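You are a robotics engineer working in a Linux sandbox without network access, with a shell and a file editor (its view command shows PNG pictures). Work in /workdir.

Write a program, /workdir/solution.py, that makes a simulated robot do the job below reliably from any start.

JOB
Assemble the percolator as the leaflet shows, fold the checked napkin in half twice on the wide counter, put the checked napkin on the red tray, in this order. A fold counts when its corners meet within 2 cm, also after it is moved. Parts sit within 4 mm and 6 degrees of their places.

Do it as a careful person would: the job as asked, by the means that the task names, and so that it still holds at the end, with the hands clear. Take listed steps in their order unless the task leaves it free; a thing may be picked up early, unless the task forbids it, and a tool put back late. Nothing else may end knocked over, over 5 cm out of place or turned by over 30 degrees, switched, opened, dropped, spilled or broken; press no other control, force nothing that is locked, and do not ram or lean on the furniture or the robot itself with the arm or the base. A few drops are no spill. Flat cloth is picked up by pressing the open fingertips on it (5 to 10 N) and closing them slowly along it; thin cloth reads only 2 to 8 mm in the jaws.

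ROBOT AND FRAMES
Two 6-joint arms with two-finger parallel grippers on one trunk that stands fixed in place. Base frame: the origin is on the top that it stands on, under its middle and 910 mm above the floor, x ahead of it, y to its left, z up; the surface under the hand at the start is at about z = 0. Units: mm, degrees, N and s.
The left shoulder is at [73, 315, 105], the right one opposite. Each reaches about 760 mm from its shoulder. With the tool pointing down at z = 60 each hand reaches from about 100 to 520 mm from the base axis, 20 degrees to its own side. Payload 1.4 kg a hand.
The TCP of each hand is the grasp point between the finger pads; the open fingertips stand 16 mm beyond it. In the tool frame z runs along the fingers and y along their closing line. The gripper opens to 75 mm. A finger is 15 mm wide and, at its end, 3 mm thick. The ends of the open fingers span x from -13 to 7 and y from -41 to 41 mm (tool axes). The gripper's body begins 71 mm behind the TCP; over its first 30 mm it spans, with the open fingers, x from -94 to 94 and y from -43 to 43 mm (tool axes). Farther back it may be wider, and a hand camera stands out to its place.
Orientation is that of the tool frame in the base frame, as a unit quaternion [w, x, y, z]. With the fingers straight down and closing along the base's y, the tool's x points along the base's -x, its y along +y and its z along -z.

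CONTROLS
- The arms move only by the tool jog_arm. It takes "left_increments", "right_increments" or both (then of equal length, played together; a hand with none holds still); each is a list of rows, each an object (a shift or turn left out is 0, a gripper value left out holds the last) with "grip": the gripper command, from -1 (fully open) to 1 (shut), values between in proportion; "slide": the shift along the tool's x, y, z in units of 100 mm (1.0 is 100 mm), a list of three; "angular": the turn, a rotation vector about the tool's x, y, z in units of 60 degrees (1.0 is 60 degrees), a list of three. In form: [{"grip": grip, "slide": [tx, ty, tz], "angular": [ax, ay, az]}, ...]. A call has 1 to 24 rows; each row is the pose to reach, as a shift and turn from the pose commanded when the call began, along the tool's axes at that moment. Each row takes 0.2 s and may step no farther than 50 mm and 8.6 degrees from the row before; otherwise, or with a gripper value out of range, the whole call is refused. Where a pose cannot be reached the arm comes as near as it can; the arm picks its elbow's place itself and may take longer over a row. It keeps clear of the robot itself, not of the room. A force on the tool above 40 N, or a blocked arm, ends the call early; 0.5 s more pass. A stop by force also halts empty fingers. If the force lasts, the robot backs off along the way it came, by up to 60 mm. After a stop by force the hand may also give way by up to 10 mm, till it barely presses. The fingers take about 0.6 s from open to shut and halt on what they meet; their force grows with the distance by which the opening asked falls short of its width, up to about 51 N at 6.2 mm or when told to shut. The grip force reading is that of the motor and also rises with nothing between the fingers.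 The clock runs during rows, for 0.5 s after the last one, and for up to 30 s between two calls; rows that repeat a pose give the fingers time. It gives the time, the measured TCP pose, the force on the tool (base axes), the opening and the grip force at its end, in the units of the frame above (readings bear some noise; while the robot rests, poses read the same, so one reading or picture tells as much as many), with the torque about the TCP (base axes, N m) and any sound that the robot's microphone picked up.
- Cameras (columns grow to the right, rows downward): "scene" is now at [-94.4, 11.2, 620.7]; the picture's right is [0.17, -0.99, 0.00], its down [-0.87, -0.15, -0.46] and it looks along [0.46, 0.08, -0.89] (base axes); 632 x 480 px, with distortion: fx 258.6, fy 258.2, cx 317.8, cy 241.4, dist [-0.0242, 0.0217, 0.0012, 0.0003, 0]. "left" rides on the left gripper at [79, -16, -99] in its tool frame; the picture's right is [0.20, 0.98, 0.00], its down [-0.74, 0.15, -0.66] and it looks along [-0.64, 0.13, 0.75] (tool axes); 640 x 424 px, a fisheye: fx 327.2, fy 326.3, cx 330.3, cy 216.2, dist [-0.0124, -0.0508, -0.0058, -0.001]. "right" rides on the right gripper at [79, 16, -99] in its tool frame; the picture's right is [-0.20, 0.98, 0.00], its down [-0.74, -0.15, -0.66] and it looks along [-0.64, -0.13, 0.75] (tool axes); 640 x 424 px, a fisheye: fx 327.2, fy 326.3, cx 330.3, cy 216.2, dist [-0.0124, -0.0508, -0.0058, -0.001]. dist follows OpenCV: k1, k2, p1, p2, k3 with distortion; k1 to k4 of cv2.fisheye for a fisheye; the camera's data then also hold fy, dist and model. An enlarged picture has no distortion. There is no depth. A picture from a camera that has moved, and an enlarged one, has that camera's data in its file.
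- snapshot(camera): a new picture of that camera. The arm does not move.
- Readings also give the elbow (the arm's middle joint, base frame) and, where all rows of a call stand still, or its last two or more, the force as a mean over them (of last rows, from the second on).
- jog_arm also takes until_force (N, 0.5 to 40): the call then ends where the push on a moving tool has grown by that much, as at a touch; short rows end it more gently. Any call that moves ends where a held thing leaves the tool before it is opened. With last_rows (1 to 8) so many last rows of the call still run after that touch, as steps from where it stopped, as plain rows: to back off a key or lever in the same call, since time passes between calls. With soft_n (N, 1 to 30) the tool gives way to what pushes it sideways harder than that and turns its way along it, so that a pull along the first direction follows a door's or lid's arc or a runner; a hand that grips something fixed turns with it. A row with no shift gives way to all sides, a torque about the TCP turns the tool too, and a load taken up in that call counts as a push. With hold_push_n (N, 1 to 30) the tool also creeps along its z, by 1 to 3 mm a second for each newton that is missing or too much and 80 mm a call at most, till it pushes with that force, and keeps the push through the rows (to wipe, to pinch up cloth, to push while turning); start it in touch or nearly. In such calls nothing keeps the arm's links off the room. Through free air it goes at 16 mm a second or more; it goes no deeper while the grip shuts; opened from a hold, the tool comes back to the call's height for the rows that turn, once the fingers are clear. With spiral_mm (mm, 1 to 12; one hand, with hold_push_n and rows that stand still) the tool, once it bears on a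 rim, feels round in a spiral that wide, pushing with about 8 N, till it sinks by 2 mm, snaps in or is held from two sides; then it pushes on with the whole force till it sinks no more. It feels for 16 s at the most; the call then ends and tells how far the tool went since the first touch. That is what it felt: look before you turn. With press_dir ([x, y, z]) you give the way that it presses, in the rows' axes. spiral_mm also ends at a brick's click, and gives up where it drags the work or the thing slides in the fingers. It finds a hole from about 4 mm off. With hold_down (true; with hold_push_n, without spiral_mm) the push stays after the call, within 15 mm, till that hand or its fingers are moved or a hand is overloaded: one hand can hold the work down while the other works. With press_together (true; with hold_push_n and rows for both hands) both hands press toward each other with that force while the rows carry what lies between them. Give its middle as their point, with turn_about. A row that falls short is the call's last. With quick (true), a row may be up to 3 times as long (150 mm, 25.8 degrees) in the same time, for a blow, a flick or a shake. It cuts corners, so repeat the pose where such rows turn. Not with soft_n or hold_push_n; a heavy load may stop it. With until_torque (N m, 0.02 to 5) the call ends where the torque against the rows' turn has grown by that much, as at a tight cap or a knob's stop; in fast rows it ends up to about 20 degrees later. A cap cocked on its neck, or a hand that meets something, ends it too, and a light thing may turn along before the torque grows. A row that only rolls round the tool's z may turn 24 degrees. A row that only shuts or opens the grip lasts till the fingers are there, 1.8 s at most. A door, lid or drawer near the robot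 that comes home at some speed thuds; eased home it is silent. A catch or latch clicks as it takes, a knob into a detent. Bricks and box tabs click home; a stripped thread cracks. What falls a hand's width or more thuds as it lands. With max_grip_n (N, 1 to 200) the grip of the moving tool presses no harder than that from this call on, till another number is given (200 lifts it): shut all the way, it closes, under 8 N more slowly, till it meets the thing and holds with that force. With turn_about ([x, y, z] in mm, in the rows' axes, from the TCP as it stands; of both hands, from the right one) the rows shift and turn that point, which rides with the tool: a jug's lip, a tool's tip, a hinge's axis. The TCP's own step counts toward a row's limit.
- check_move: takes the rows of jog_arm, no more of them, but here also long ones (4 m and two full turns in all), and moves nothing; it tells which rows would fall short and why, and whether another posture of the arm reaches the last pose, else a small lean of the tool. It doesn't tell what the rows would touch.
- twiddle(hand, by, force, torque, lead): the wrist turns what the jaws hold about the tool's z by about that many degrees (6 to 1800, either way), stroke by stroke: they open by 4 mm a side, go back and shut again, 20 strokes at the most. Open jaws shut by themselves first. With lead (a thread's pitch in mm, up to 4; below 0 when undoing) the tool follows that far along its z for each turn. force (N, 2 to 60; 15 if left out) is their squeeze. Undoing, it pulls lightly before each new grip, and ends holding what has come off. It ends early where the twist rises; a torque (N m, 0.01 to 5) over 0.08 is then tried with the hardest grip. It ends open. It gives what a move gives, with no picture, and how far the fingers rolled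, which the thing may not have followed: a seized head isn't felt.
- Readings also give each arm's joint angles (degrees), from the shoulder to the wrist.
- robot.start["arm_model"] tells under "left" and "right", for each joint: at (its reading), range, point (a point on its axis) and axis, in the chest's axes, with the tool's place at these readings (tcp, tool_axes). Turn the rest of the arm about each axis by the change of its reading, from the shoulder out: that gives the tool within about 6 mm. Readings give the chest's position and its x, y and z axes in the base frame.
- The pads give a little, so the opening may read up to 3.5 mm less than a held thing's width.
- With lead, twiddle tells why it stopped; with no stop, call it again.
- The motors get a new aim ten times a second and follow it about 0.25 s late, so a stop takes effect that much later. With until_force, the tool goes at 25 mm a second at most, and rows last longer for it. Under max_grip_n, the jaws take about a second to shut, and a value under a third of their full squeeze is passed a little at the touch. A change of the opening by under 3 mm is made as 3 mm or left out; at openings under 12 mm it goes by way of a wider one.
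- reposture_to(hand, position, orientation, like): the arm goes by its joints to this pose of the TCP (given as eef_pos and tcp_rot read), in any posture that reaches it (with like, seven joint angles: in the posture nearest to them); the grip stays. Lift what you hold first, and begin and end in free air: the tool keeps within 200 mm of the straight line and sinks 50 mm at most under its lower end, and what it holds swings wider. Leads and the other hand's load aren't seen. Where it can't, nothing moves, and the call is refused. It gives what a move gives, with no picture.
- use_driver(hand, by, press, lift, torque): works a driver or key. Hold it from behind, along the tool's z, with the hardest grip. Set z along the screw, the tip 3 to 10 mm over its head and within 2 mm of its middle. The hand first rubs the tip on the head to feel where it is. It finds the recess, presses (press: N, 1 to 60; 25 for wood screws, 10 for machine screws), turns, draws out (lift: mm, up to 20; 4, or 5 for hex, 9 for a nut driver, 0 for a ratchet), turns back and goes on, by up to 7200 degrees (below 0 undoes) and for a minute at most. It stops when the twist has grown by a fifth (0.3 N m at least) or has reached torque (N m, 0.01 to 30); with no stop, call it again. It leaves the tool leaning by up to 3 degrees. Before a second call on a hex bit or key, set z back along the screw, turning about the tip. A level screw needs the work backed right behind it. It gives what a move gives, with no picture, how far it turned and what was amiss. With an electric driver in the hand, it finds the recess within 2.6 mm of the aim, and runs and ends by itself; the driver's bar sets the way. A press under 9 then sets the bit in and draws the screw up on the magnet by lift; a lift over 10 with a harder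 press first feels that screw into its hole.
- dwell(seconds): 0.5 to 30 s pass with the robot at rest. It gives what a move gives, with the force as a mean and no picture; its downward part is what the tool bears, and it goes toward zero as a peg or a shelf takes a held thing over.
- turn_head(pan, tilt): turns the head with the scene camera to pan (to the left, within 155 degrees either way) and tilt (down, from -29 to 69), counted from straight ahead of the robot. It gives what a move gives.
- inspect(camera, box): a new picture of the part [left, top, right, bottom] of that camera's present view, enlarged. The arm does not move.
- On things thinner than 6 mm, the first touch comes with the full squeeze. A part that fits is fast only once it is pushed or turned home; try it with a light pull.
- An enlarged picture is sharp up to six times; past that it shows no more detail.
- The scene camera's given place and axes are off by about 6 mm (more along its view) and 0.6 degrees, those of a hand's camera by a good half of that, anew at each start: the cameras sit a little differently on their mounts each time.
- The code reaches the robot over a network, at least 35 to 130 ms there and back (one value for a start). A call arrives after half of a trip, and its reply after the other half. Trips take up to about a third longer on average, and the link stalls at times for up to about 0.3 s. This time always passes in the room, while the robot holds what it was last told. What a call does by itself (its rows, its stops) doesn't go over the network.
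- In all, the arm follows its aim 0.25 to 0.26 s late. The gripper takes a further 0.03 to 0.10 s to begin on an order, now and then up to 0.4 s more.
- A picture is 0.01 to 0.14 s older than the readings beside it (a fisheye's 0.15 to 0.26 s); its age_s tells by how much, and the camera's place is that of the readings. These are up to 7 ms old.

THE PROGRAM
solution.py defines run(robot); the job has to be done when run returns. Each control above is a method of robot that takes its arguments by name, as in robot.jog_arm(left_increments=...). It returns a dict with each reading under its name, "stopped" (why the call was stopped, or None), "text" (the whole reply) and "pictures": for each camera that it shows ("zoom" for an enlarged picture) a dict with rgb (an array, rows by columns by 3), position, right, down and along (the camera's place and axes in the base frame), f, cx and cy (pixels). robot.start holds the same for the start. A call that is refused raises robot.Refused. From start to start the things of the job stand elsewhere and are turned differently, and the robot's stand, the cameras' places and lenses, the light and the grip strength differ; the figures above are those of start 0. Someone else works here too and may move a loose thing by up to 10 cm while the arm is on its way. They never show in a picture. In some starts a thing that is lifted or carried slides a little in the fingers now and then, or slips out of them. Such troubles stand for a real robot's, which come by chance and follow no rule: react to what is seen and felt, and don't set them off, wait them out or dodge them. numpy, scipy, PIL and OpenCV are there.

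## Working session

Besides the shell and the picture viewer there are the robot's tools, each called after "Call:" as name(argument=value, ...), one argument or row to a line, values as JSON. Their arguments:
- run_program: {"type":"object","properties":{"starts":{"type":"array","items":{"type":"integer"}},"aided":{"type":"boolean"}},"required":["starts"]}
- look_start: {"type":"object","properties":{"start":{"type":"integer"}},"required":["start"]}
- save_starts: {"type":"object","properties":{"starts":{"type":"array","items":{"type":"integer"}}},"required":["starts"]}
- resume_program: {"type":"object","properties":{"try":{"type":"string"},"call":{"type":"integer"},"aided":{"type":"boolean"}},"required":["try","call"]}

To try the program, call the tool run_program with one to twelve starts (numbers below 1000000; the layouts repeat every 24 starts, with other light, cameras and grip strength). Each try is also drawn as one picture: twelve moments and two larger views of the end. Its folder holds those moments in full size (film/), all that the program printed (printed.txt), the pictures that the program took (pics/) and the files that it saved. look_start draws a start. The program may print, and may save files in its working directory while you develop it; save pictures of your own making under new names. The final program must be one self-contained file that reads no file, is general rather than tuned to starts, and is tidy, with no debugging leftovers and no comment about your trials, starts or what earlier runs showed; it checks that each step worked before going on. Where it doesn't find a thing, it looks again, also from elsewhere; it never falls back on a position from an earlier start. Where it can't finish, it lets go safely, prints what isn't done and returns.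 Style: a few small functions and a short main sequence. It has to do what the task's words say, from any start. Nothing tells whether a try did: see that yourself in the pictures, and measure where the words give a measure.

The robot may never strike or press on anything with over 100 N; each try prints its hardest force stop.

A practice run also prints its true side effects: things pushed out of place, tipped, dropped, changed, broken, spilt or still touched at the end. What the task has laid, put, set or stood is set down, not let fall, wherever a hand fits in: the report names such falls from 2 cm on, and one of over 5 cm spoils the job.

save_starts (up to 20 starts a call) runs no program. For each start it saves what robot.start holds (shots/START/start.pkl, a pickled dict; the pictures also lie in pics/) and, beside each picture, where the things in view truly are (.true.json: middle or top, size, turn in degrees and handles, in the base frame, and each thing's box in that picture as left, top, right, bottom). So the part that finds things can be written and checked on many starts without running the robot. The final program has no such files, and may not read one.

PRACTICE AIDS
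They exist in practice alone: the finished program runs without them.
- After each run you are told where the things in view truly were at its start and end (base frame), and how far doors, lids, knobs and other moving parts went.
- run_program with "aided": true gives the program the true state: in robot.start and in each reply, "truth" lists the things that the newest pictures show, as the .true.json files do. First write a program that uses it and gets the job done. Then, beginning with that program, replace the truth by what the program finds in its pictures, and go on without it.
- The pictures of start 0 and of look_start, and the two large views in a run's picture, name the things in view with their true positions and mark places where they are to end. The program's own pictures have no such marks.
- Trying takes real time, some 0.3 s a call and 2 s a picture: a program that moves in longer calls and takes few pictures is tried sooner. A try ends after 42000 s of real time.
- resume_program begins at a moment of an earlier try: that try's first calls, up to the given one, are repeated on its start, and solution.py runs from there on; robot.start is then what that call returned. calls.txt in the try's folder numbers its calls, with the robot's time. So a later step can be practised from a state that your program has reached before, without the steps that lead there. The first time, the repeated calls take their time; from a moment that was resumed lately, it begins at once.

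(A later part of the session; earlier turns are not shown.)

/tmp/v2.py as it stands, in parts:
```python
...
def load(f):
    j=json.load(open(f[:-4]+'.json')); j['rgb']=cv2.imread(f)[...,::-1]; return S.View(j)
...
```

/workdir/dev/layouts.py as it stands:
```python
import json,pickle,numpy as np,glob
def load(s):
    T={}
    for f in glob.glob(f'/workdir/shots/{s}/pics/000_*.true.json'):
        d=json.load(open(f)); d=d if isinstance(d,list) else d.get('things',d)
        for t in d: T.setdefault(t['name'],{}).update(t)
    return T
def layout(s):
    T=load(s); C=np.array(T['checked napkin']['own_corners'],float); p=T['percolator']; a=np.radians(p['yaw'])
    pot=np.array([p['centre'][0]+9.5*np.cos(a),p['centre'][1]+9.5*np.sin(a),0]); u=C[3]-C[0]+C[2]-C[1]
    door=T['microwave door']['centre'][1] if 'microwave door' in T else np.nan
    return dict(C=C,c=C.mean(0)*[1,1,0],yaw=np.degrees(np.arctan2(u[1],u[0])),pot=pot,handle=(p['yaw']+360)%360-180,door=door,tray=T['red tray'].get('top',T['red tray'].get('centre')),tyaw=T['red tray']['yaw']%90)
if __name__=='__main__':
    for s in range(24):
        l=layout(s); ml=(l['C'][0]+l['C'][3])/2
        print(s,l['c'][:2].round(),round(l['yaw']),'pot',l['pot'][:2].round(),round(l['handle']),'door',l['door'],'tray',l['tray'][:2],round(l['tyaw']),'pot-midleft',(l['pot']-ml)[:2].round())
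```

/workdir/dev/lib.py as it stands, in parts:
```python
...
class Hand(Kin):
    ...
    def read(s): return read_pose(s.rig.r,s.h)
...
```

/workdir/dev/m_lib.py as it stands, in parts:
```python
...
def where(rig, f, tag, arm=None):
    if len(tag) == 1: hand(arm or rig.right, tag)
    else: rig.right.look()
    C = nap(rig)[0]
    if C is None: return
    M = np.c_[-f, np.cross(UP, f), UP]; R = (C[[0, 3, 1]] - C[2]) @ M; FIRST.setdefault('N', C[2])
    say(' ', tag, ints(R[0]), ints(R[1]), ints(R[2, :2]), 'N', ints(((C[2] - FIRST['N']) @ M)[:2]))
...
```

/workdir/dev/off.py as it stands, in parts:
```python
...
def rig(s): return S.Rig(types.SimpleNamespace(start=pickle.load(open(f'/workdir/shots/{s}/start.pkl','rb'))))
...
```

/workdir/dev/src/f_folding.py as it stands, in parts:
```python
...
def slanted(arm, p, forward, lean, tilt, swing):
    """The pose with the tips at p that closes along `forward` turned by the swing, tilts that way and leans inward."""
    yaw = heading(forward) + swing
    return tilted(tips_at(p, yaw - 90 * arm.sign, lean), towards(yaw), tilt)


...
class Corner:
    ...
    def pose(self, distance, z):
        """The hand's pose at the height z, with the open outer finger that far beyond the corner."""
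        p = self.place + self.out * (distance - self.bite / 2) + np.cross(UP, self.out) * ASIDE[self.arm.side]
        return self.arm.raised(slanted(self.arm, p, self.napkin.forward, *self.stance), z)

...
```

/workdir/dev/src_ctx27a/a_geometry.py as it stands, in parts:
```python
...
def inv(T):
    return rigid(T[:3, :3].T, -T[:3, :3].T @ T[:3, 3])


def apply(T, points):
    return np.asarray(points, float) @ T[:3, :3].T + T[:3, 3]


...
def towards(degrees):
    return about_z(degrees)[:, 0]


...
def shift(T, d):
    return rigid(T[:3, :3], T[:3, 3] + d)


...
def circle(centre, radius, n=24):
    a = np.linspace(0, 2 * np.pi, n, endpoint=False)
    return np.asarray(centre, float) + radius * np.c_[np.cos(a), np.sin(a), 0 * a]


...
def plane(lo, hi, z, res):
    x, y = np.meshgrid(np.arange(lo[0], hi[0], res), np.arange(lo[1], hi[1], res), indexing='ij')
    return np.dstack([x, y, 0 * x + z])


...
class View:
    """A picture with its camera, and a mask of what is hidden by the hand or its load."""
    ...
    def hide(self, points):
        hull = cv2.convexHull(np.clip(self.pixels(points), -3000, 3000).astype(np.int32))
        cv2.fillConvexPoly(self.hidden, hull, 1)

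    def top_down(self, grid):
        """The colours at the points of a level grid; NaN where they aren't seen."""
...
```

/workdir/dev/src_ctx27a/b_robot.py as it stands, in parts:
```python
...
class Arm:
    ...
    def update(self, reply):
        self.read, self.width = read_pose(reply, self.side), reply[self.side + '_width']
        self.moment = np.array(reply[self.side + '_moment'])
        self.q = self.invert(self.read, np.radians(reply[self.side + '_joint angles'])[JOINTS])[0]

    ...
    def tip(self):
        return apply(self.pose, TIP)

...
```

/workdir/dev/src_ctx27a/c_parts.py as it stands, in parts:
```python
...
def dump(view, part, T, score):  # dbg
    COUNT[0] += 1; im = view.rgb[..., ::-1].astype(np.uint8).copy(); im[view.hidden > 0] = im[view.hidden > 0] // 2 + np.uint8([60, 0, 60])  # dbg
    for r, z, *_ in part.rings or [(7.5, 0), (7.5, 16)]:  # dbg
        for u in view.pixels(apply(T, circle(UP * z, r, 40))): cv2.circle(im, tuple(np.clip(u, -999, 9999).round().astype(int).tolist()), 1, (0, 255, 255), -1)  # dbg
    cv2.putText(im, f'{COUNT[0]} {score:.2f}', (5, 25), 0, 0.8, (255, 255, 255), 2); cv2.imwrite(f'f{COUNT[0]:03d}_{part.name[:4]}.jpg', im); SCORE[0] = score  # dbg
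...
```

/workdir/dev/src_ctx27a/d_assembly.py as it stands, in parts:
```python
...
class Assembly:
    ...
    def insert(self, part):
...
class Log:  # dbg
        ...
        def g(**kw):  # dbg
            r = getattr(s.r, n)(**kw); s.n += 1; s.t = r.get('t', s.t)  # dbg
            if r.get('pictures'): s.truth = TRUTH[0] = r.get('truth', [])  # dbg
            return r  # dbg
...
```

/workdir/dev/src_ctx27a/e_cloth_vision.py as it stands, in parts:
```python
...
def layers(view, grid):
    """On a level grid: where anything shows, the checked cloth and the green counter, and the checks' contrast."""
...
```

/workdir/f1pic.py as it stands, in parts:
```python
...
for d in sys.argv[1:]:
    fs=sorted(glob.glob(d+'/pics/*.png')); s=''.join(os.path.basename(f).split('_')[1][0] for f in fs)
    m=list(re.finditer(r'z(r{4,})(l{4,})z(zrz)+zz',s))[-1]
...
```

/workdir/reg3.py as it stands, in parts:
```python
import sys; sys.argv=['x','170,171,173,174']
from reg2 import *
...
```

View /workdir/pics/m.png

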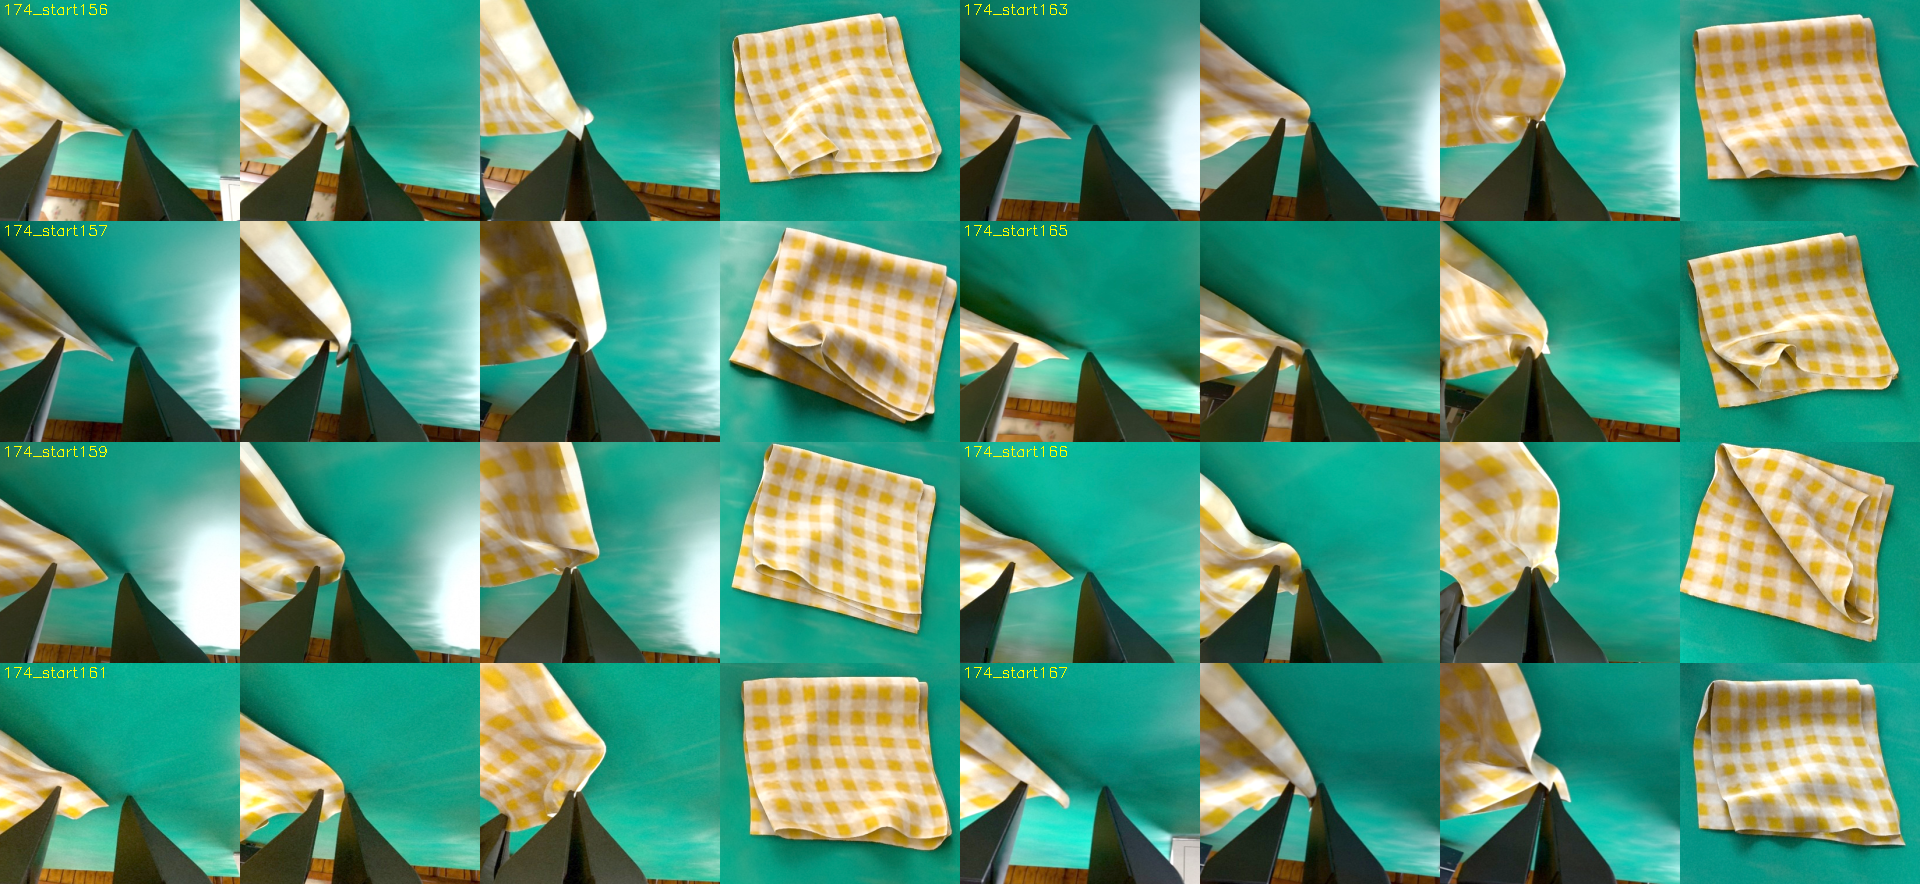

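```bash
cd /workdir && cat > reg4.py <<'EOF'
import sys; sys.argv=['x',sys.argv[1]]
from reg2 import *
s=lambda v:str(np.array(v).astype(int).tolist()).replace(' ','')
for r in sorted(rows,key=lambda r:(r['n'][:3],r['mid'][1][1])):
    m,p=np.array(r['mid'][:2]),np.array(r['post'][:2])
    print(r['n'],'sp%d h%d b%d'%(r['span'],r['h'],r['b']),'tool',s(np.array(r['tool'])[:,[0,2]]),'mid',s(m[:,1]),'z',s(m[:,2]),'shift y',s((p-m)[:,1]),'x',s((p-m)[:,0]),'N1',s(r['post'][2]))
EOF
python3 reg4.py 173,174
```

```text
173:222 sp144 h-3 b18 tool [[-3,3],[0,-2]] mid [9,4] z [25,29] shift y [-3,-5] x [13,22] N1 [-7,-5]
173:229 sp123 h3 b11 tool [[-7,9],[-2,14]] mid [6,4] z [9,3] shift y [0,-3] x [13,12] N1 [-10,-4]
173:249 sp136 h7 b11 tool [[-1,4],[-1,-6]] mid [11,5] z [21,28] shift y [-5,-2] x [15,19] N1 [-12,-3]
173:240 sp128 h12 b14 tool [[-4,5],[-4,15]] mid [3,8] z [4,-5] shift y [4,8] x [7,3] N1 [-9,-1]
173:244 sp113 h-3 b16 tool [[-8,-6],[0,14]] mid [1,8] z [37,16] shift y [-12,-1] x [26,9] N1 [-6,4]
173:237 sp108 h1 b17 tool [[-6,8],[-3,12]] mid [10,10] z [22,18] shift y [-2,-4] x [17,18] N1 [-10,-1]
173:221 sp144 h7 b10 tool [[-9,7],[-5,13]] mid [17,16] z [25,20] shift y [-10,-10] x [10,19] N1 [-10,-4]
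173:242 sp122 h-1 b16 tool [[-10,10],[-10,14]] mid [12,16] z [21,19] shift y [-1,-10] x [16,15] N1 [-6,-3]
173:241 sp122 h3 b10 tool [[-12,9],[-10,11]] mid [18,18] z [21,20] shift y [3,4] x [7,20] N1 [-3,3]
173:246 sp138 h2 b12 tool [[-11,9],[-9,10]] mid [22,21] z [18,17] shift y [-1,-1] x [12,14] N1 [-6,-5]
173:223 sp133 h2 b9 tool [[-10,7],[-11,12]] mid [37,24] z [1,16] shift y [-2,-1] x [6,15] N1 [-10,-4]
173:250 sp142 h2 b9 tool [[-10,11],[-33,19]] mid [14,77] z [15,17] shift y [-12,0] x [6,-2] N1 [5,-6]
174:157 sp121 h-4 b-7 tool [[-7,7],[-3,14]] mid [-7,-9] z [23,16] shift y [-6,-5] x [12,14] N1 [-10,-9]
174:167 sp108 h5 b5 tool [[-5,4],[3,-5]] mid [5,-6] z [28,33] shift y [-19,-11] x [15,23] N1 [-8,-3]
174:160 sp129 h2 b10 tool [[-5,5],[-3,-5]] mid [2,-4] z [23,30] shift y [-7,-4] x [14,20] N1 [-6,-4]
174:159 sp147 h-2 b12 tool [[-9,6],[-10,-4]] mid [5,-1] z [23,31] shift y [-8,1] x [16,29] N1 [-4,-2]
174:163 sp119 h7 b5 tool [[-4,2],[-6,14]] mid [-2,2] z [29,19] shift y [-15,-6] x [13,15] N1 [-6,-6]
174:158 sp122 h4 b4 tool [[-9,8],[-6,10]] mid [4,4] z [22,20] shift y [-6,-7] x [14,15] N1 [-6,-7]
174:162 sp119 h3 b5 tool [[-10,10],[-6,12]] mid [9,6] z [22,19] shift y [-11,-12] x [12,15] N1 [-7,-3]
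174:166 sp178 h-2 b6 tool [[-12,7],[-14,13]] mid [1,6] z [24,21] shift y [2,2] x [11,17] N1 [-3,-4]
174:164 sp117 h3 b7 tool [[-12,15],[-5,-1]] mid [21,7] z [17,28] shift y [-19,-4] x [20,20] N1 [-4,-2]
174:156 sp119 h6 b5 tool [[-8,10],[-9,12]] mid [7,8] z [22,19] shift y [-10,-11] x [13,18] N1 [-6,-1]
174:161 sp144 h3 b10 tool [[-13,8],[-9,13]] mid [11,11] z [25,19] shift y [-8,-7] x [15,18] N1 [-8,-6]
174:165 sp130 h2 b9 tool [[-11,12],[-11,14]] mid [15,16] z [20,19] shift y [-10,-9] x [14,17] N1 [-5,-3]
```

```bash
cd /workdir && python3 - <<'EOF'
import cv2,glob,numpy as np
order=[(167,-16),(157,-13),(163,-10),(160,-6),(162,-4),(156,-3),(158,-2),(159,-1),(164,2),(161,4),(165,6),(166,6)]
ims=[]
for n,y in order:
    im=cv2.imread(sorted(glob.glob(f'runs/174_start{n}/s*_d.jpg'))[0])[110:360,170:490]
    im=(255*(im/np.percentile(im,99)).clip(0,1)**.75).astype(np.uint8); im=cv2.resize(im,None,fx=1.45,fy=1.45,interpolation=cv2.INTER_CUBIC)
    cv2.putText(im,f'{n} y{y}',(2,16),0,.6,(0,0,255),2); ims.append(im)
cv2.imwrite('pics/m.png',np.vstack([np.hstack(ims[i:i+4]) for i in (0,4,8)]))
EOF
```

```text
(no output)
```

View /workdir/pics/m.png

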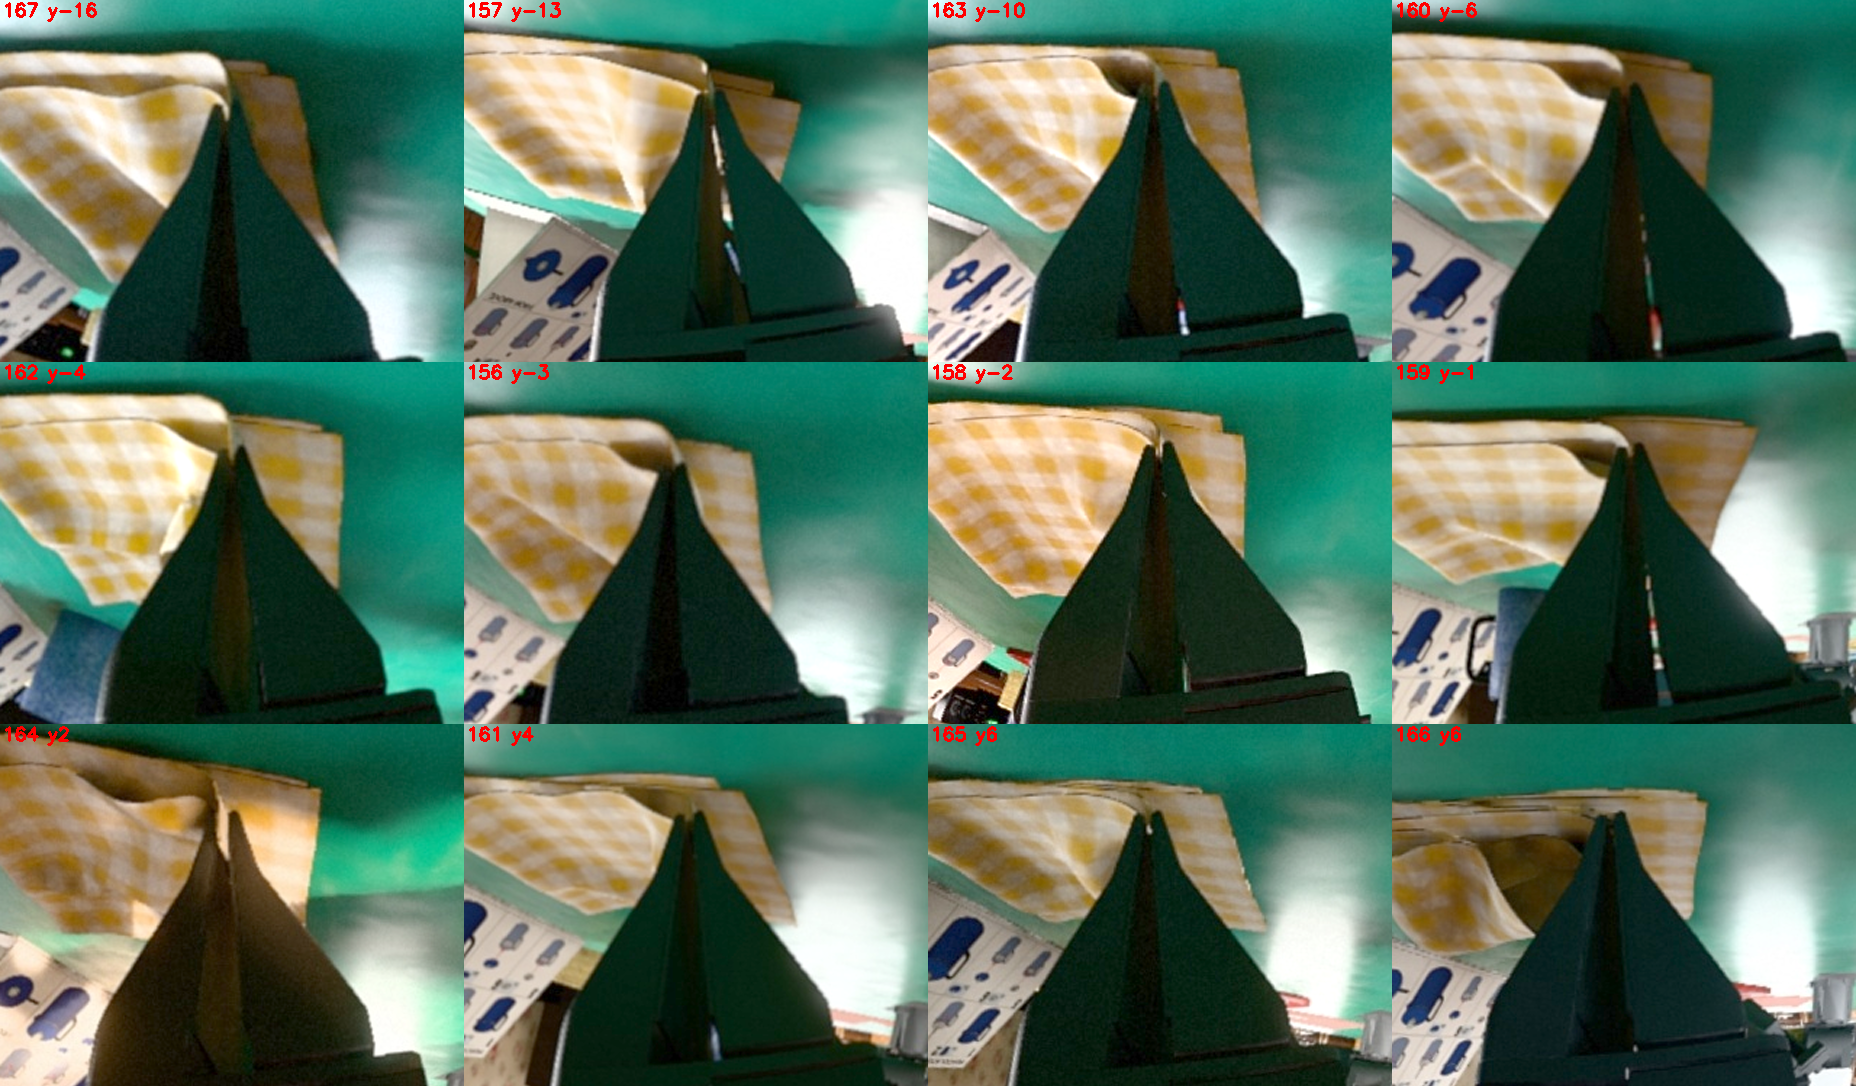

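```bash
cd /workdir && cat > reg5.py <<'EOF'
import sys; sys.argv=['x','170,171,173,174']
from reg2 import *
import cv2,itertools
R=[r for r in rows if abs(r['post'][1][0])<40 and abs(r['post'][0][0])<40]
ims=[]
for r in R:
    d='runs/'+r['n'].replace(':','_start'); im=cv2.imread(sorted(glob.glob(d+'/s*_d.jpg'))[0]); b,g,rr=np.moveaxis(im.astype(float)+4,-1,0)
    m=cv2.morphologyEx(((rr>0.85*g)&(rr>45)).astype(np.uint8),cv2.MORPH_OPEN,np.ones((3,3))); m[:90]=0; m[260:]=0; m[:,:200]=0; m[:,450:]=0
    n,lab,st,_=cv2.connectedComponentsWithStats(m); yl=(g-b)/(g+b)>0.2
    m=np.isin(lab,[i for i in range(1,n) if (yl&(lab==i)).sum()>60])
    dark=cv2.morphologyEx((im.max(-1)<0.42*np.median(im[100:140,250:400].max(-1))+12).astype(np.uint8)*(rr<0.8*g),cv2.MORPH_OPEN,np.ones((3,3)))
    top=np.where(m.any(0),m.argmax(0),999); ys,xs=np.nonzero(m[:230]); k=np.argmax(xs-1.3*ys); r['N']=xs[k],ys[k]; r['top']=top
    for x in range(200,450): 
        if top[x]<900: im[top[x],x]=(0,0,255)
    cv2.circle(im,r['N'],3,(255,0,0),-1); r['im']=im
R.sort(key=lambda r:r['post'][0][1]+r['post'][1][1]-r['post'][2][1])
for r in R:
    im=r['im'][115:225,200:440].copy(); im=(255*(im/np.percentile(im,99)).clip(0,1)**.75).astype(np.uint8); p=r['post']
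    cv2.putText(im,f"{r['n'][2:]} y{p[0][1]},{p[1][1]} x{p[0][0]},{p[1][0]}",(2,12),0,.45,(255,255,255),1); ims.append(im)
ims+=[0*ims[0]]*(-len(ims)%7)
cv2.imwrite('pics/m.png',np.vstack([np.hstack(ims[i:i+7]) for i in range(0,len(ims),7)]))
import pickle; pickle.dump(R,open('/tmp/R.pkl','wb'))
EOF
python3 reg5.py
```

```text
(no output)
```

View /workdir/pics/m.png

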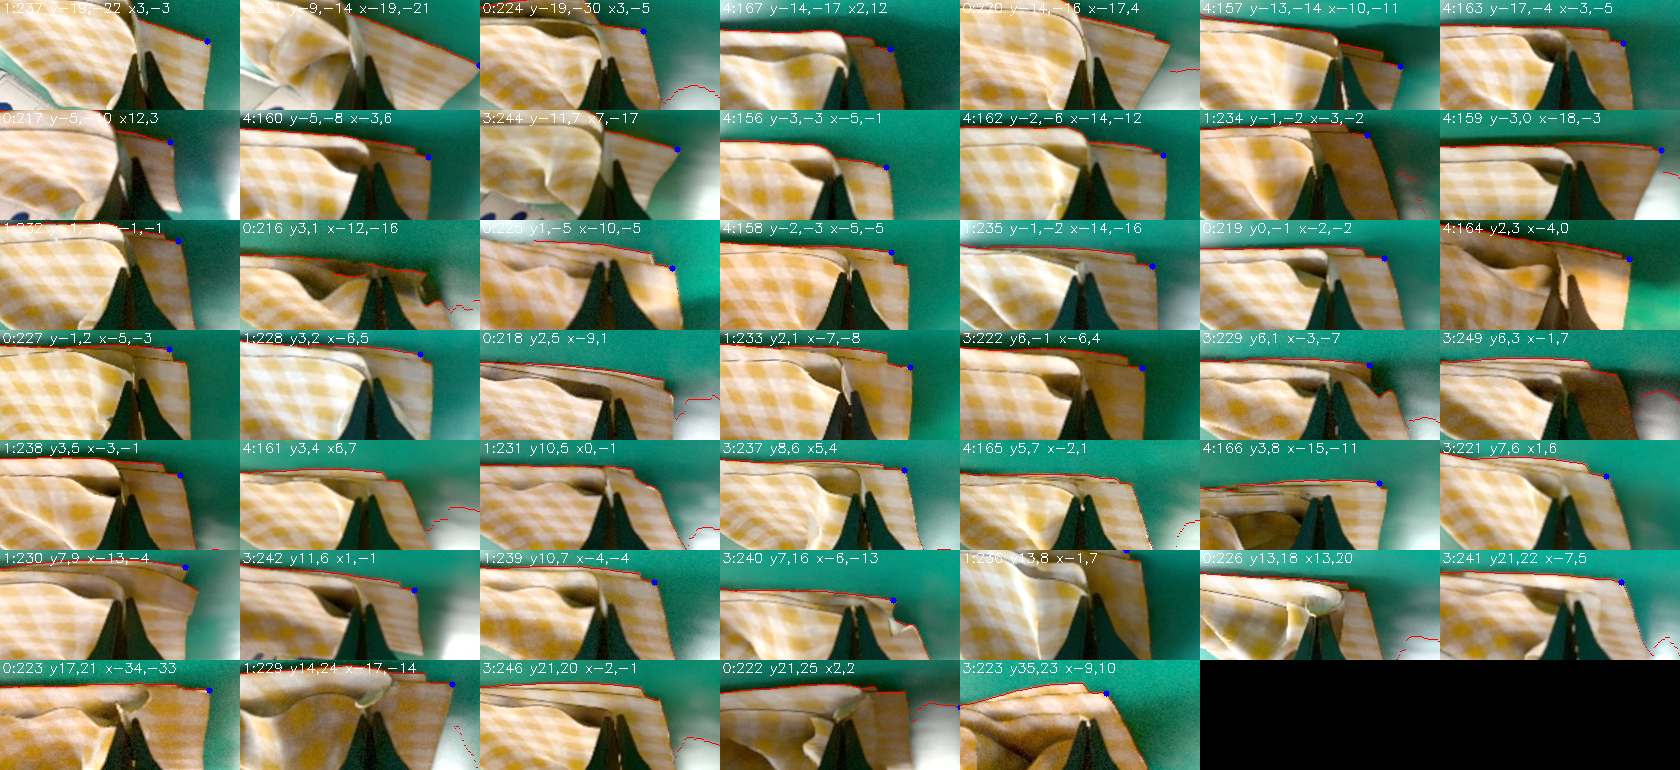

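```bash
cd /workdir && python3 - <<'EOF'
import pickle,cv2,glob,numpy as np
R=pickle.load(open('/tmp/R.pkl','rb'))
for r in R: r['y']=(r['post'][0][1]+r['post'][1][1]-r['post'][2][1])/2-(4 if r['n'][:3]=='174' else 12)
R.sort(key=lambda r:r['y']); ims=[]
for r in R:
    d='runs/'+r['n'].replace(':','_start'); im=cv2.imread(sorted(glob.glob(d+'/s*_c.jpg'))[-1])[30:330,230:470]
    im=(255*(im/np.percentile(im,99)).clip(0,1)**.75).astype(np.uint8); im=cv2.resize(im,None,fx=.62,fy=.62,interpolation=cv2.INTER_AREA)
    cv2.putText(im,f"{r['n'][2:]} {r['y']:.0f}",(2,12),0,.45,(255,255,255),1); ims.append(im)
ims+=[0*ims[0]]*(-len(ims)%12)
cv2.imwrite('pics/m.png',np.vstack([np.hstack(ims[i:i+12]) for i in range(0,len(ims),12)]))
EOF
```

```text
(no output)
```

View /workdir/pics/m.png

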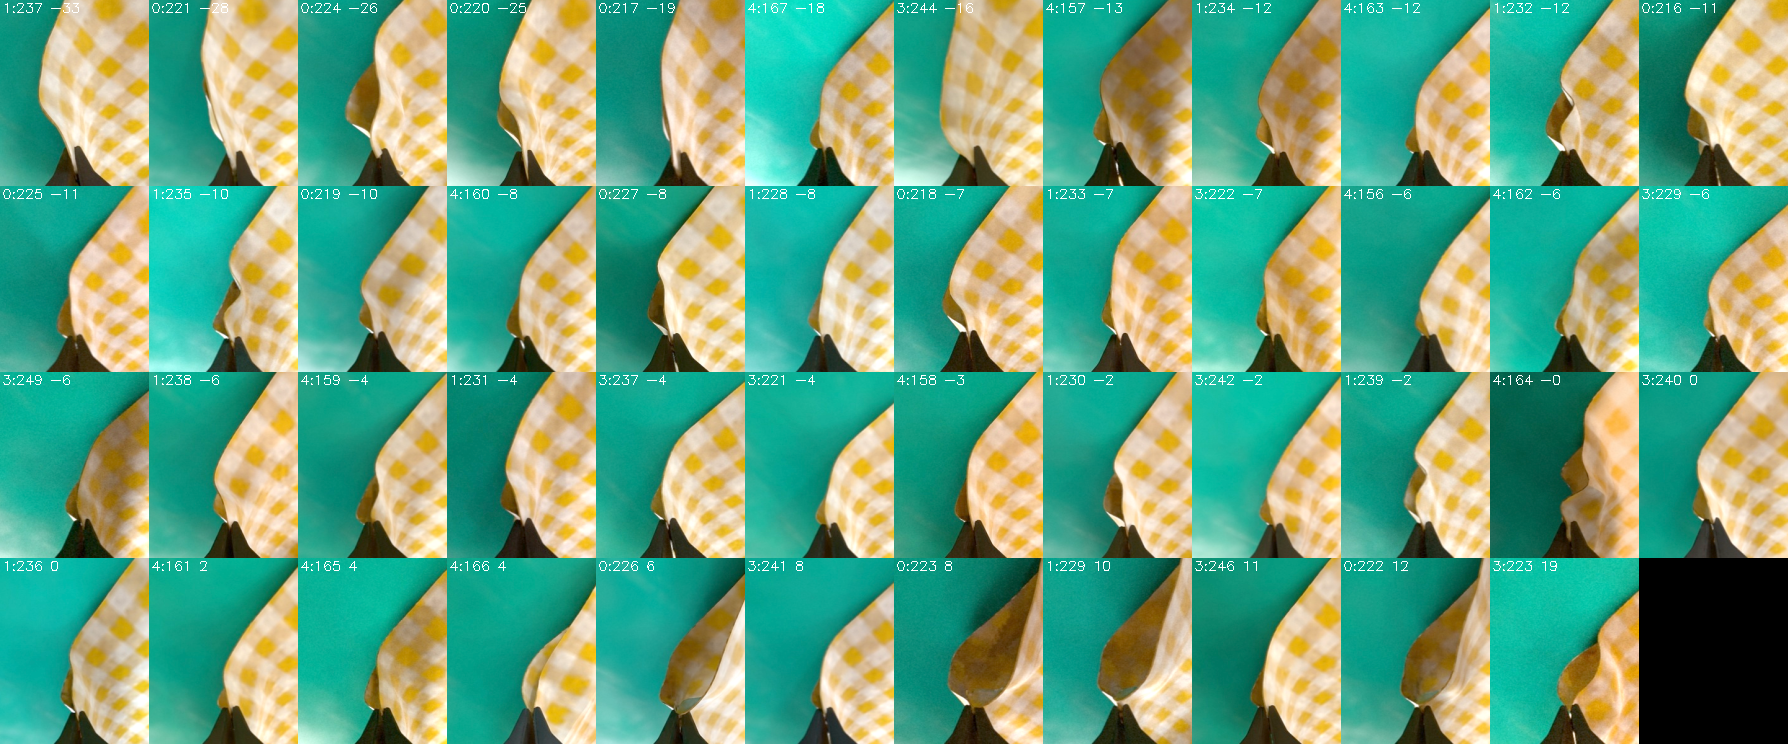

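```bash
cd /workdir && cat > reg6.py <<'EOF'
import pickle,cv2,glob,numpy as np,itertools,re
R=pickle.load(open('/tmp/R.pkl','rb'))
R=[r for r in R if r['n'] not in ('170:226','170:223','171:229','170:222','174:166')]
X={}
for r in R:
    d='runs/'+r['n'].replace(':','_start'); im=cv2.imread(sorted(glob.glob(d+'/s*_c.jpg'))[-1]); b,g,rr=np.moveaxis(im.astype(float)+4,-1,0)
    dark=cv2.morphologyEx((im.max(-1)<0.45*np.median(im[100:230,380:470].max(-1))).astype(np.uint8)*(g<0.6*np.median(g[200:300,230:290])+10),cv2.MORPH_OPEN,np.ones((3,3))); dark[:240]=0; dark[:,:300]=0; dark[:,420:]=0
    ys,xs=np.nonzero(dark); t=ys.min(); tip=np.array([xs[(ys>t+8)&(ys<t+22)].mean(),t])
    m=cv2.morphologyEx(((rr>0.85*g)&(rr>30)).astype(np.uint8),cv2.MORPH_OPEN,np.ones((3,3))); m[:,:240]=0; m[t:]=0
    f={}
    for h in (15,30,50,80,110,140,170,200):
        f['l%d'%h]=np.argmax(m[t-h])-tip[0]
    ys,xs=np.nonzero(m); P=np.c_[tip[0]-xs,t-ys]
    for a in (0,10,20,30): f['s%d'%a]=(P@[np.cos(np.radians(a)),np.sin(np.radians(a))]).max()
    L=open(d+'/out.txt').read().split('\n'); sr=[l for l in L if l.startswith('scrape r')][-1].split()
    f.update(cleared=float(sr[4]),width=float(sr[3]),span=r['span'],a0=r['a0'],sk=r['sk'],h=r['h'],dN=r['dN'],inset=4 if r['n'][:3]=='174' else 12,retry=r['nr']>1,slant=r['e1']-r['e0'])
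    for k,v in f.items(): X.setdefault(k,[]).append(float(v))
ins=np.array(X['inset'])
for name,y in (('y',np.array([(r['post'][0][1]+r['post'][1][1]-r['post'][2][1])/2 for r in R])-ins),):
    print(name,len(y),'mean %.1f sd %.1f'%(y.mean(),y.std()))
    for n in (1,2,3):
        best=[]
        for ks in itertools.combinations(X,n):
            A=np.c_[np.ones(len(y)),np.array([X[k] for k in ks]).T]; c=np.linalg.lstsq(A,y,rcond=None)[0]; H=np.diag(A@np.linalg.pinv(A))
            best.append((np.sqrt(np.mean(((y-A@c)/(1-H))**2)),ks,c))
        for s,ks,c in sorted(best,key=lambda b:b[0])[:5 if n==1 else 3]: print('   loo %.1f'%s,'%.1f'%c[0],*['%s %.2f'%kc for kc in zip(ks,c[1:])])
print(*['%s:%d,%d,%d>%d'%(r['n'][2:],X['s20'][i],X['cleared'][i],X['a0'][i],y[i]) for i,r in sorted(enumerate(R),key=lambda ir:y[ir[0]])])
EOF
python3 reg6.py
```

```text
y 42 mean -7.5 sd 9.8
 ** On entry to DLASCL parameter number  4 had an illegal value
 ** On entry to DLASCL parameter number  4 had an illegal value
 ** On entry to DLASCL parameter number  4 had an illegal value
 ** On entry to DLASCL parameter number  4 had an illegal value
 ** On entry to DLASCL parameter number  5 had an illegal value
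 ** On entry to DLASCL parameter number  4 had an illegal value/workdir/reg6.py:8: RuntimeWarning: Mean of empty slice.
  ys,xs=np.nonzero(dark); t=ys.min(); tip=np.array([xs[(ys>t+8)&(ys<t+22)].mean(),t])
numpy/_core/_methods.py:144: RuntimeWarning: invalid value encountered in scalar divide
  ret = ret.dtype.type(ret / rcount)
Traceback (most recent call last):
  File "/workdir/reg6.py", line 24, in <module>
    A=np.c_[np.ones(len(y)),np.array([X[k] for k in ks]).T]; c=np.linalg.lstsq(A,y,rcond=None)[0]; H=np.diag(A@np.linalg.pinv(A))
                                                               ~~~~~~~~~~~~~~~^^^^^^^^^^^^^^^^
numpy.linalg.LinAlgError: SVD did not converge in Linear Least Squares
```

```bash
cd /workdir && python3 - <<'EOF'
s=open('reg6.py').read()
s=s.replace("ys,xs=np.nonzero(dark); t=","n_,lab,st,_=cv2.connectedComponentsWithStats((dark*(rr<1.25*g+6)*(g-b<14)).astype(np.uint8)); dark=np.isin(lab,[i for i in range(1,n_) if st[i,4]>1500]); ys,xs=np.nonzero(dark); t=")
s=s.replace("    f={}\n","    f={}; print(tip.astype(int),end='')\n")
open('reg6.py','w').write(s)
EOF
python3 reg6.py 2>&1 | tail -14
```

```text
[357 267][372 277][361 280][357 268][340 254][347 261][359 275][346 283][349 275][349 382][368 270][356 270][361 410][320 364][356 271][347 265][339 298][355 269][363 275][355 265][344 272][351 300][354 270][349 263][352 268][362 271][355 271][360 267][360 272][358 272][347 255][345 266][364 272][363 275][361 314][361 277][361 271][346 266][354 278][357 271][347 270][357 267]y 42 mean -7.5 sd 9.8
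   loo 6.8 -5.4 l110 0.36
   loo 6.9 -9.9 l140 0.28
   loo 7.1 -13.2 l170 0.20
   loo 7.2 -15.9 l200 0.17
   loo 8.1 -61.2 span 0.44
   loo 6.2 -34.1 l110 0.28 span 0.23
   loo 6.3 -38.4 l140 0.22 span 0.24
   loo 6.4 -4.6 l110 0.31 retry -7.90
   loo 6.0 -39.3 l80 -0.22 l110 0.44 span 0.26
   loo 6.2 -37.2 l110 0.31 span 0.22 inset 0.44
   loo 6.2 -42.2 l140 0.24 span 0.23 inset 0.50
1:237:106,46,216>-33 0:221:125,45,222>-28 0:224:77,41,256>-26 0:220:60,46,221>-25 0:217:69,51,229>-19 4:167:34,55,232>-18 3:244:140,40,223>-16 4:157:58,46,225>-13 1:234:136,50,239>-12 4:163:35,55,227>-11 1:232:53,46,234>-11 0:216:74,48,230>-11 0:225:41,52,223>-11 1:235:47,51,226>-10 0:219:49,53,230>-10 4:160:33,57,233>-8 0:227:71,54,228>-8 1:228:32,55,244>-8 0:218:57,52,233>-7 1:233:50,55,239>-7 3:222:50,53,227>-7 4:156:31,52,238>-6 4:162:27,54,240>-6 3:229:39,53,234>-6 3:249:31,55,237>-6 1:238:52,53,242>-5 4:159:33,58,239>-4 1:231:50,55,229>-4 3:237:32,55,227>-4 3:221:24,52,226>-3 4:158:38,57,234>-3 1:230:64,53,234>-2 3:242:31,53,234>-2 1:239:51,45,227>-1 4:164:27,51,227>0 3:240:53,56,230>0 1:236:45,54,235>0 4:161:29,56,232>2 4:165:35,54,230>3 3:241:28,55,234>8 3:246:28,54,234>11 3:223:29,52,253>19
```

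```bash
cd /workdir && python3 - <<'EOF'
s=open('reg6.py').read()
s=s.replace("    m=cv2.morph","    if CONST or abs(t-270)>16: t=270; tip=np.array([355,270])\n    m=cv2.morph").replace("; print(tip.astype(int),end='')","").replace("X={}\n","X={}\nimport sys; CONST=int(sys.argv[1])\n").replace("m[:,:240]=0; m[t:]=0","m[:,:240]=0; m[t:]=0; n_,lab,st,_=cv2.connectedComponentsWithStats(m); m=(lab==lab[120,460]).astype(np.uint8)")
s=s.replace("'%s:%d,%d,%d>%d'%(r['n'][2:],X['s20'][i],X['cleared'][i],X['a0'][i],y[i])","'%d,%d>%d'%(X['l110'][i],X['span'][i],y[i])").replace("key=lambda ir:y[ir[0]]","key=lambda ir:X['l110'][ir[0]]").replace("(0,10,20,30)","(0,10,20,30,35,40)")
open('reg6.py','w').write(s)
EOF
python3 reg6.py 0 2>&1 | head -9; python3 reg6.py 1 2>&1 | tail -14
```

```text
y 42 mean -7.5 sd 9.8
   loo 6.6 -10.4 l140 0.29
   loo 6.6 -14.8 l170 0.23
   loo 6.6 -5.3 l110 0.35
   loo 6.8 -17.9 l200 0.19
   loo 6.9 12.6 s40 -0.21
   loo 5.9 -14.7 l30 -0.42 l110 0.48
   loo 6.1 -33.9 l110 0.28 span 0.23
   loo 6.1 -19.9 l30 -0.36 l140 0.38
y 42 mean -7.5 sd 9.8
   loo 7.1 11.5 s40 -0.20
   loo 7.1 9.9 s35 -0.22
   loo 7.2 -14.0 l170 0.20
   loo 7.2 -17.1 l200 0.17
   loo 7.3 8.7 s30 -0.24
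   loo 5.6 -20.0 l30 -0.66 l110 0.55
   loo 6.1 -24.2 l30 -0.53 l140 0.41
   loo 6.2 -16.6 l15 -0.53 l110 0.38
   loo 5.5 -34.8 l30 -0.56 l110 0.47 span 0.14
   loo 5.6 -19.5 l30 -0.68 l110 0.55 dN 0.14
   loo 5.7 -21.3 l30 -0.65 l80 -0.17 l110 0.68
-62,91>-33 -48,132>-11 -46,113>-16 -40,108>-25 -37,91>-28 -32,121>-13 -29,132>-7 -28,108>-26 -27,129>-8 -26,115>-4 -26,128>0 -20,101>-19 -13,140>-7 -11,101>-11 -9,110>-12 -9,137>-11 -9,112>-10 -7,124>-1 -6,112>-5 -5,144>-7 -5,108>-4 -5,125>-2 -3,124>0 -1,122>-3 1,129>-8 3,138>11 5,108>-18 5,147>-4 5,126>-10 5,123>-6 6,140>-8 11,119>-11 12,117>0 13,119>-6 16,130>3 18,122>8 19,136>-6 21,144>2 23,122>-2 28,119>-6 29,144>-3 48,133>19
```

```bash
cd /workdir && cat >> reg6.py <<'EOF'
X={k:np.array(v) for k,v in X.items()}; sl=X['l110']-X['l30']; new=np.array([r['n'][:3] in('173','174') for r in R])
xx=np.array([(r['post'][0][0]+r['post'][1][0]-r['post'][2][0])/2 for r in R])
for i in np.argsort(sl): print('%s%d>%d'%('*'*int(new[i]),sl[i],y[i]),end=' ')
for nm,sel in (('all',new|True),('new',new)):
  for a,b in (('l110','l30'),('l140','l30'),('l80','l30'),('l110','l15'),('l110','l50'),('l170','l30')):
    s=(X[a]-X[b])[sel]; c=np.polyfit(s,y[sel],1); print('\n',nm,a,b,c.round(2),'sd %.1f > %.1f'%(y[sel].std(),(y[sel]-np.polyval(c,s)).std()),'x corr %.2f'%np.corrcoef(s,xx[sel])[0,1],end='')
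EOF
python3 reg6.py 1 2>&1 | tail -13
```

```text
-31>-33 -16>-28 -9>-25 -4>-19 -3>-26 -1>-11 *1>-16 10>-7 *10>0 *11>-13 12>-4 12>-12 14>-8 14>-5 *15>-7 16>-1 17>-7 17>-10 *21>0 21>-10 *21>-18 21>0 *22>-11 22>-11 22>-2 23>-11 *23>-6 *24>-3 *26>2 *26>-8 *26>-6 27>-8 *29>-4 *30>-3 *30>-4 *30>11 *31>8 *31>-6 *31>3 *33>-2 *36>-6 *64>19 
 all l110 l30 [  0.52 -16.8 ] sd 9.8 > 5.4 x corr 0.23
 all l140 l30 [  0.38 -20.34] sd 9.8 > 5.8 x corr 0.29
 all l80 l30 [  0.57 -13.12] sd 9.8 > 6.9 x corr 0.01
 all l110 l15 [  0.38 -13.33] sd 9.8 > 5.9 x corr 0.21
 all l110 l50 [  0.59 -15.67] sd 9.8 > 6.8 x corr 0.33
 all l170 l30 [  0.27 -22.32] sd 9.8 > 6.2 x corr 0.26
 new l110 l30 [  0.5  -16.22] sd 8.4 > 6.0 x corr 0.36
 new l140 l30 [  0.37 -20.16] sd 8.4 > 6.5 x corr 0.38
 new l80 l30 [ 0.45 -9.93] sd 8.4 > 7.6 x corr 0.14
 new l110 l15 [  0.42 -14.87] sd 8.4 > 6.3 x corr 0.33
 new l110 l50 [  0.48 -12.42] sd 8.4 > 6.3 x corr 0.37
 new l170 l30 [  0.22 -18.66] sd 8.4 > 7.1 x corr 0.38
```

```bash
cd /workdir; ls runs/174_start159/*_c.jpg runs/170_start221/*_c.jpg; ls runs/174_start159/pics | grep -v json | sed -n 38,52p | tr '\n' ' '; ls runs/170_start221/pics | wc -l; grep -n "" runs/174_start159/calls.txt | sed -n 178,186p | cut -c1-100; cat dev/off.py | head -30; ls shots | head -30 | tr '\n' ' '
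```

```text
runs/170_start221/s320_c.jpg
runs/170_start221/s341_c.jpg
runs/174_start159/s181_c.jpg
188_right.png 190_right.png 194_right.png 202_zoom.png 204_zoom.png 209_right.png 210_zoom.png 214_left.png 217_left.png 221_left.png 231_zoom.png 233_zoom.png 237_left.png 238_zoom.png 254_zoom.png 322
178:178 227.7 s jog_arm
179:179 229.3 s jog_arm
180:180 229.3 s snapshot
181:181 229.4 s inspect
182:182 231.0 s jog_arm
183:183 234.3 s jog_arm
184:184 235.4 s jog_arm
185:185 235.5 s snapshot
186:186 238.4 s jog_arm
import sys,pickle,types,importlib.util; sys.path.insert(0,'/workdir/dev')
import numpy as np
from layouts import layout
spec=importlib.util.spec_from_file_location('S','/workdir/solution.py'); S=importlib.util.module_from_spec(spec); spec.loader.exec_module(S)
def rig(s): return S.Rig(types.SimpleNamespace(start=pickle.load(open(f'/workdir/shots/{s}/start.pkl','rb'))))
def posts(l):
    pot=l['pot']; h=S.towards(l['handle'])
    return [(pot,44,118),(pot,10,150),(pot+65*h,15,110),(pot-50*h,10,118),(S.MAST,30,600),(np.array([330,l['door']+65-5000,0]),5000,300)]
0 1 10 11 12 13 14 15 16 17 18 19 2 20 21 22 23 24 25 3 4 48 5 6 7 8 9 
```

```bash
cd /workdir && ls runs/174_start159/pics | grep -v json | wc -l; grep -c "snapshot\|inspect" runs/174_start159/calls.txt; ls runs/174_start159/pics | grep -v json | head -5; cat runs/174_start159/pics/210_zoom.json; cat runs/174_start159/pics/209_right.json; grep -h "mount right" runs/170_start221/*.txt runs/171_start237/*.txt
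```

```text
61
58
000_left.png
000_right.png
000_scene.png
005_zoom.png
008_left.png
{"position": [392.5, -302.2, 159.7], "right": [-0.8058, 0.5852, 0.0907], "down": [0.4923, 0.5768, 0.6519], "along": [0.3292, 0.5699, -0.7529], "f": 420.3, "cx": 349.1, "cy": 424.4, "age_s": 0.242}{"position": [392.4, -302.1, 159.7], "right": [-0.8058, 0.5851, 0.0911], "down": [0.4925, 0.5768, 0.6518], "along": [0.3289, 0.5701, -0.753], "f": 327.2, "cx": 330.3, "cy": 216.2, "fy": 326.3, "dist": [-0.0124, -0.0508, -0.0058, -0.001], "model": "fisheye", "age_s": 0.239}mount right [-2.8 3.3 1. ] 0.06
mount right [-1. -5. -1.7] 0.23
```

```bash
cd /workdir && cat > reg7.py <<'EOF'
import sys; sys.path.insert(0,'dev')
from off import *
import cv2,glob,json,re
R=pickle.load(open('/tmp/R.pkl','rb')); arm=rig(0).right
def snap(d,n):
    calls=[int(l.split()[0]) for l in open(d+'/calls.txt') if 'snapshot' in l or 'inspect' in l]
    fs=sorted((f for f in glob.glob(d+'/pics/*.png') if '/000_' not in f),key=lambda f:int(f.split('/')[-1].split('_')[0])); f=fs[calls.index(n)]
    p=json.load(open(f[:-3]+'json')); p['rgb']=cv2.imread(f)[...,::-1]; return S.View(p),f
for r in R:
    d='runs/'+r['n'].replace(':','_start'); n=int(sorted(glob.glob(d+'/s*_c.jpg'))[-1].split('/s')[-1][:3]); v,f=snap(d,n-1); assert 'right' in f,f
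    txt=''.join(open(t).read() for t in glob.glob(d+'/*.txt')); ms=re.findall(r'mount right \[(.*)\] (.*)',txt); mount=sum(np.array(m.split(),float) for m,e in ms if float(e)<.8)
    read=v.pose@S.inv(arm.camera); T=S.slanted(arm,[0,0,50],S.towards(0),0,-6.6,0); v.pose=T@S.shift(arm.camera,mount)
    for sign in (-1,1): v.hide(S.apply(T,(S.FINGER+[0,1,0])*[1,sign,1]))
    g=S.plane((-50,-70),(50,40),1,.5); r['L']=S.layers(v,g); r['img']=np.nan_to_num(v.top_down(g))[...,::-1].astype(np.uint8); r['L']=tuple(r['L'])
    r['y']=(r['post'][0][1]+r['post'][1][1]-r['post'][2][1])/2-(4 if r['n'][:3]=='174' else 12); r['x']=(r['post'][0][0]+r['post'][1][0]-r['post'][2][0])/2
pickle.dump(R,open('/tmp/R2.pkl','wb'))
R.sort(key=lambda r:r['y']); ims=[]
for r in R:
    im=r['img'].copy(); im=(255*(im/np.percentile(im,99)).clip(0,1)**.75).astype(np.uint8); cv2.drawContours(im,cv2.findContours(r['L'][2].astype(np.uint8),cv2.RETR_LIST,1)[0],-1,(0,0,255),1); im=cv2.resize(im,None,fx=.7,fy=.7,interpolation=cv2.INTER_AREA)
    cv2.putText(im,f"{r['n'][2:]} {r['y']:.0f}",(2,134),0,.45,(255,255,255),1); ims.append(im)
ims+=[0*ims[0]]*(-len(ims)%12)
cv2.imwrite('pics/m.png',np.vstack([np.hstack(ims[i:i+12]) for i in range(0,len(ims),12)]))
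EOF
python3 reg7.py
```

```text
(no output)
```

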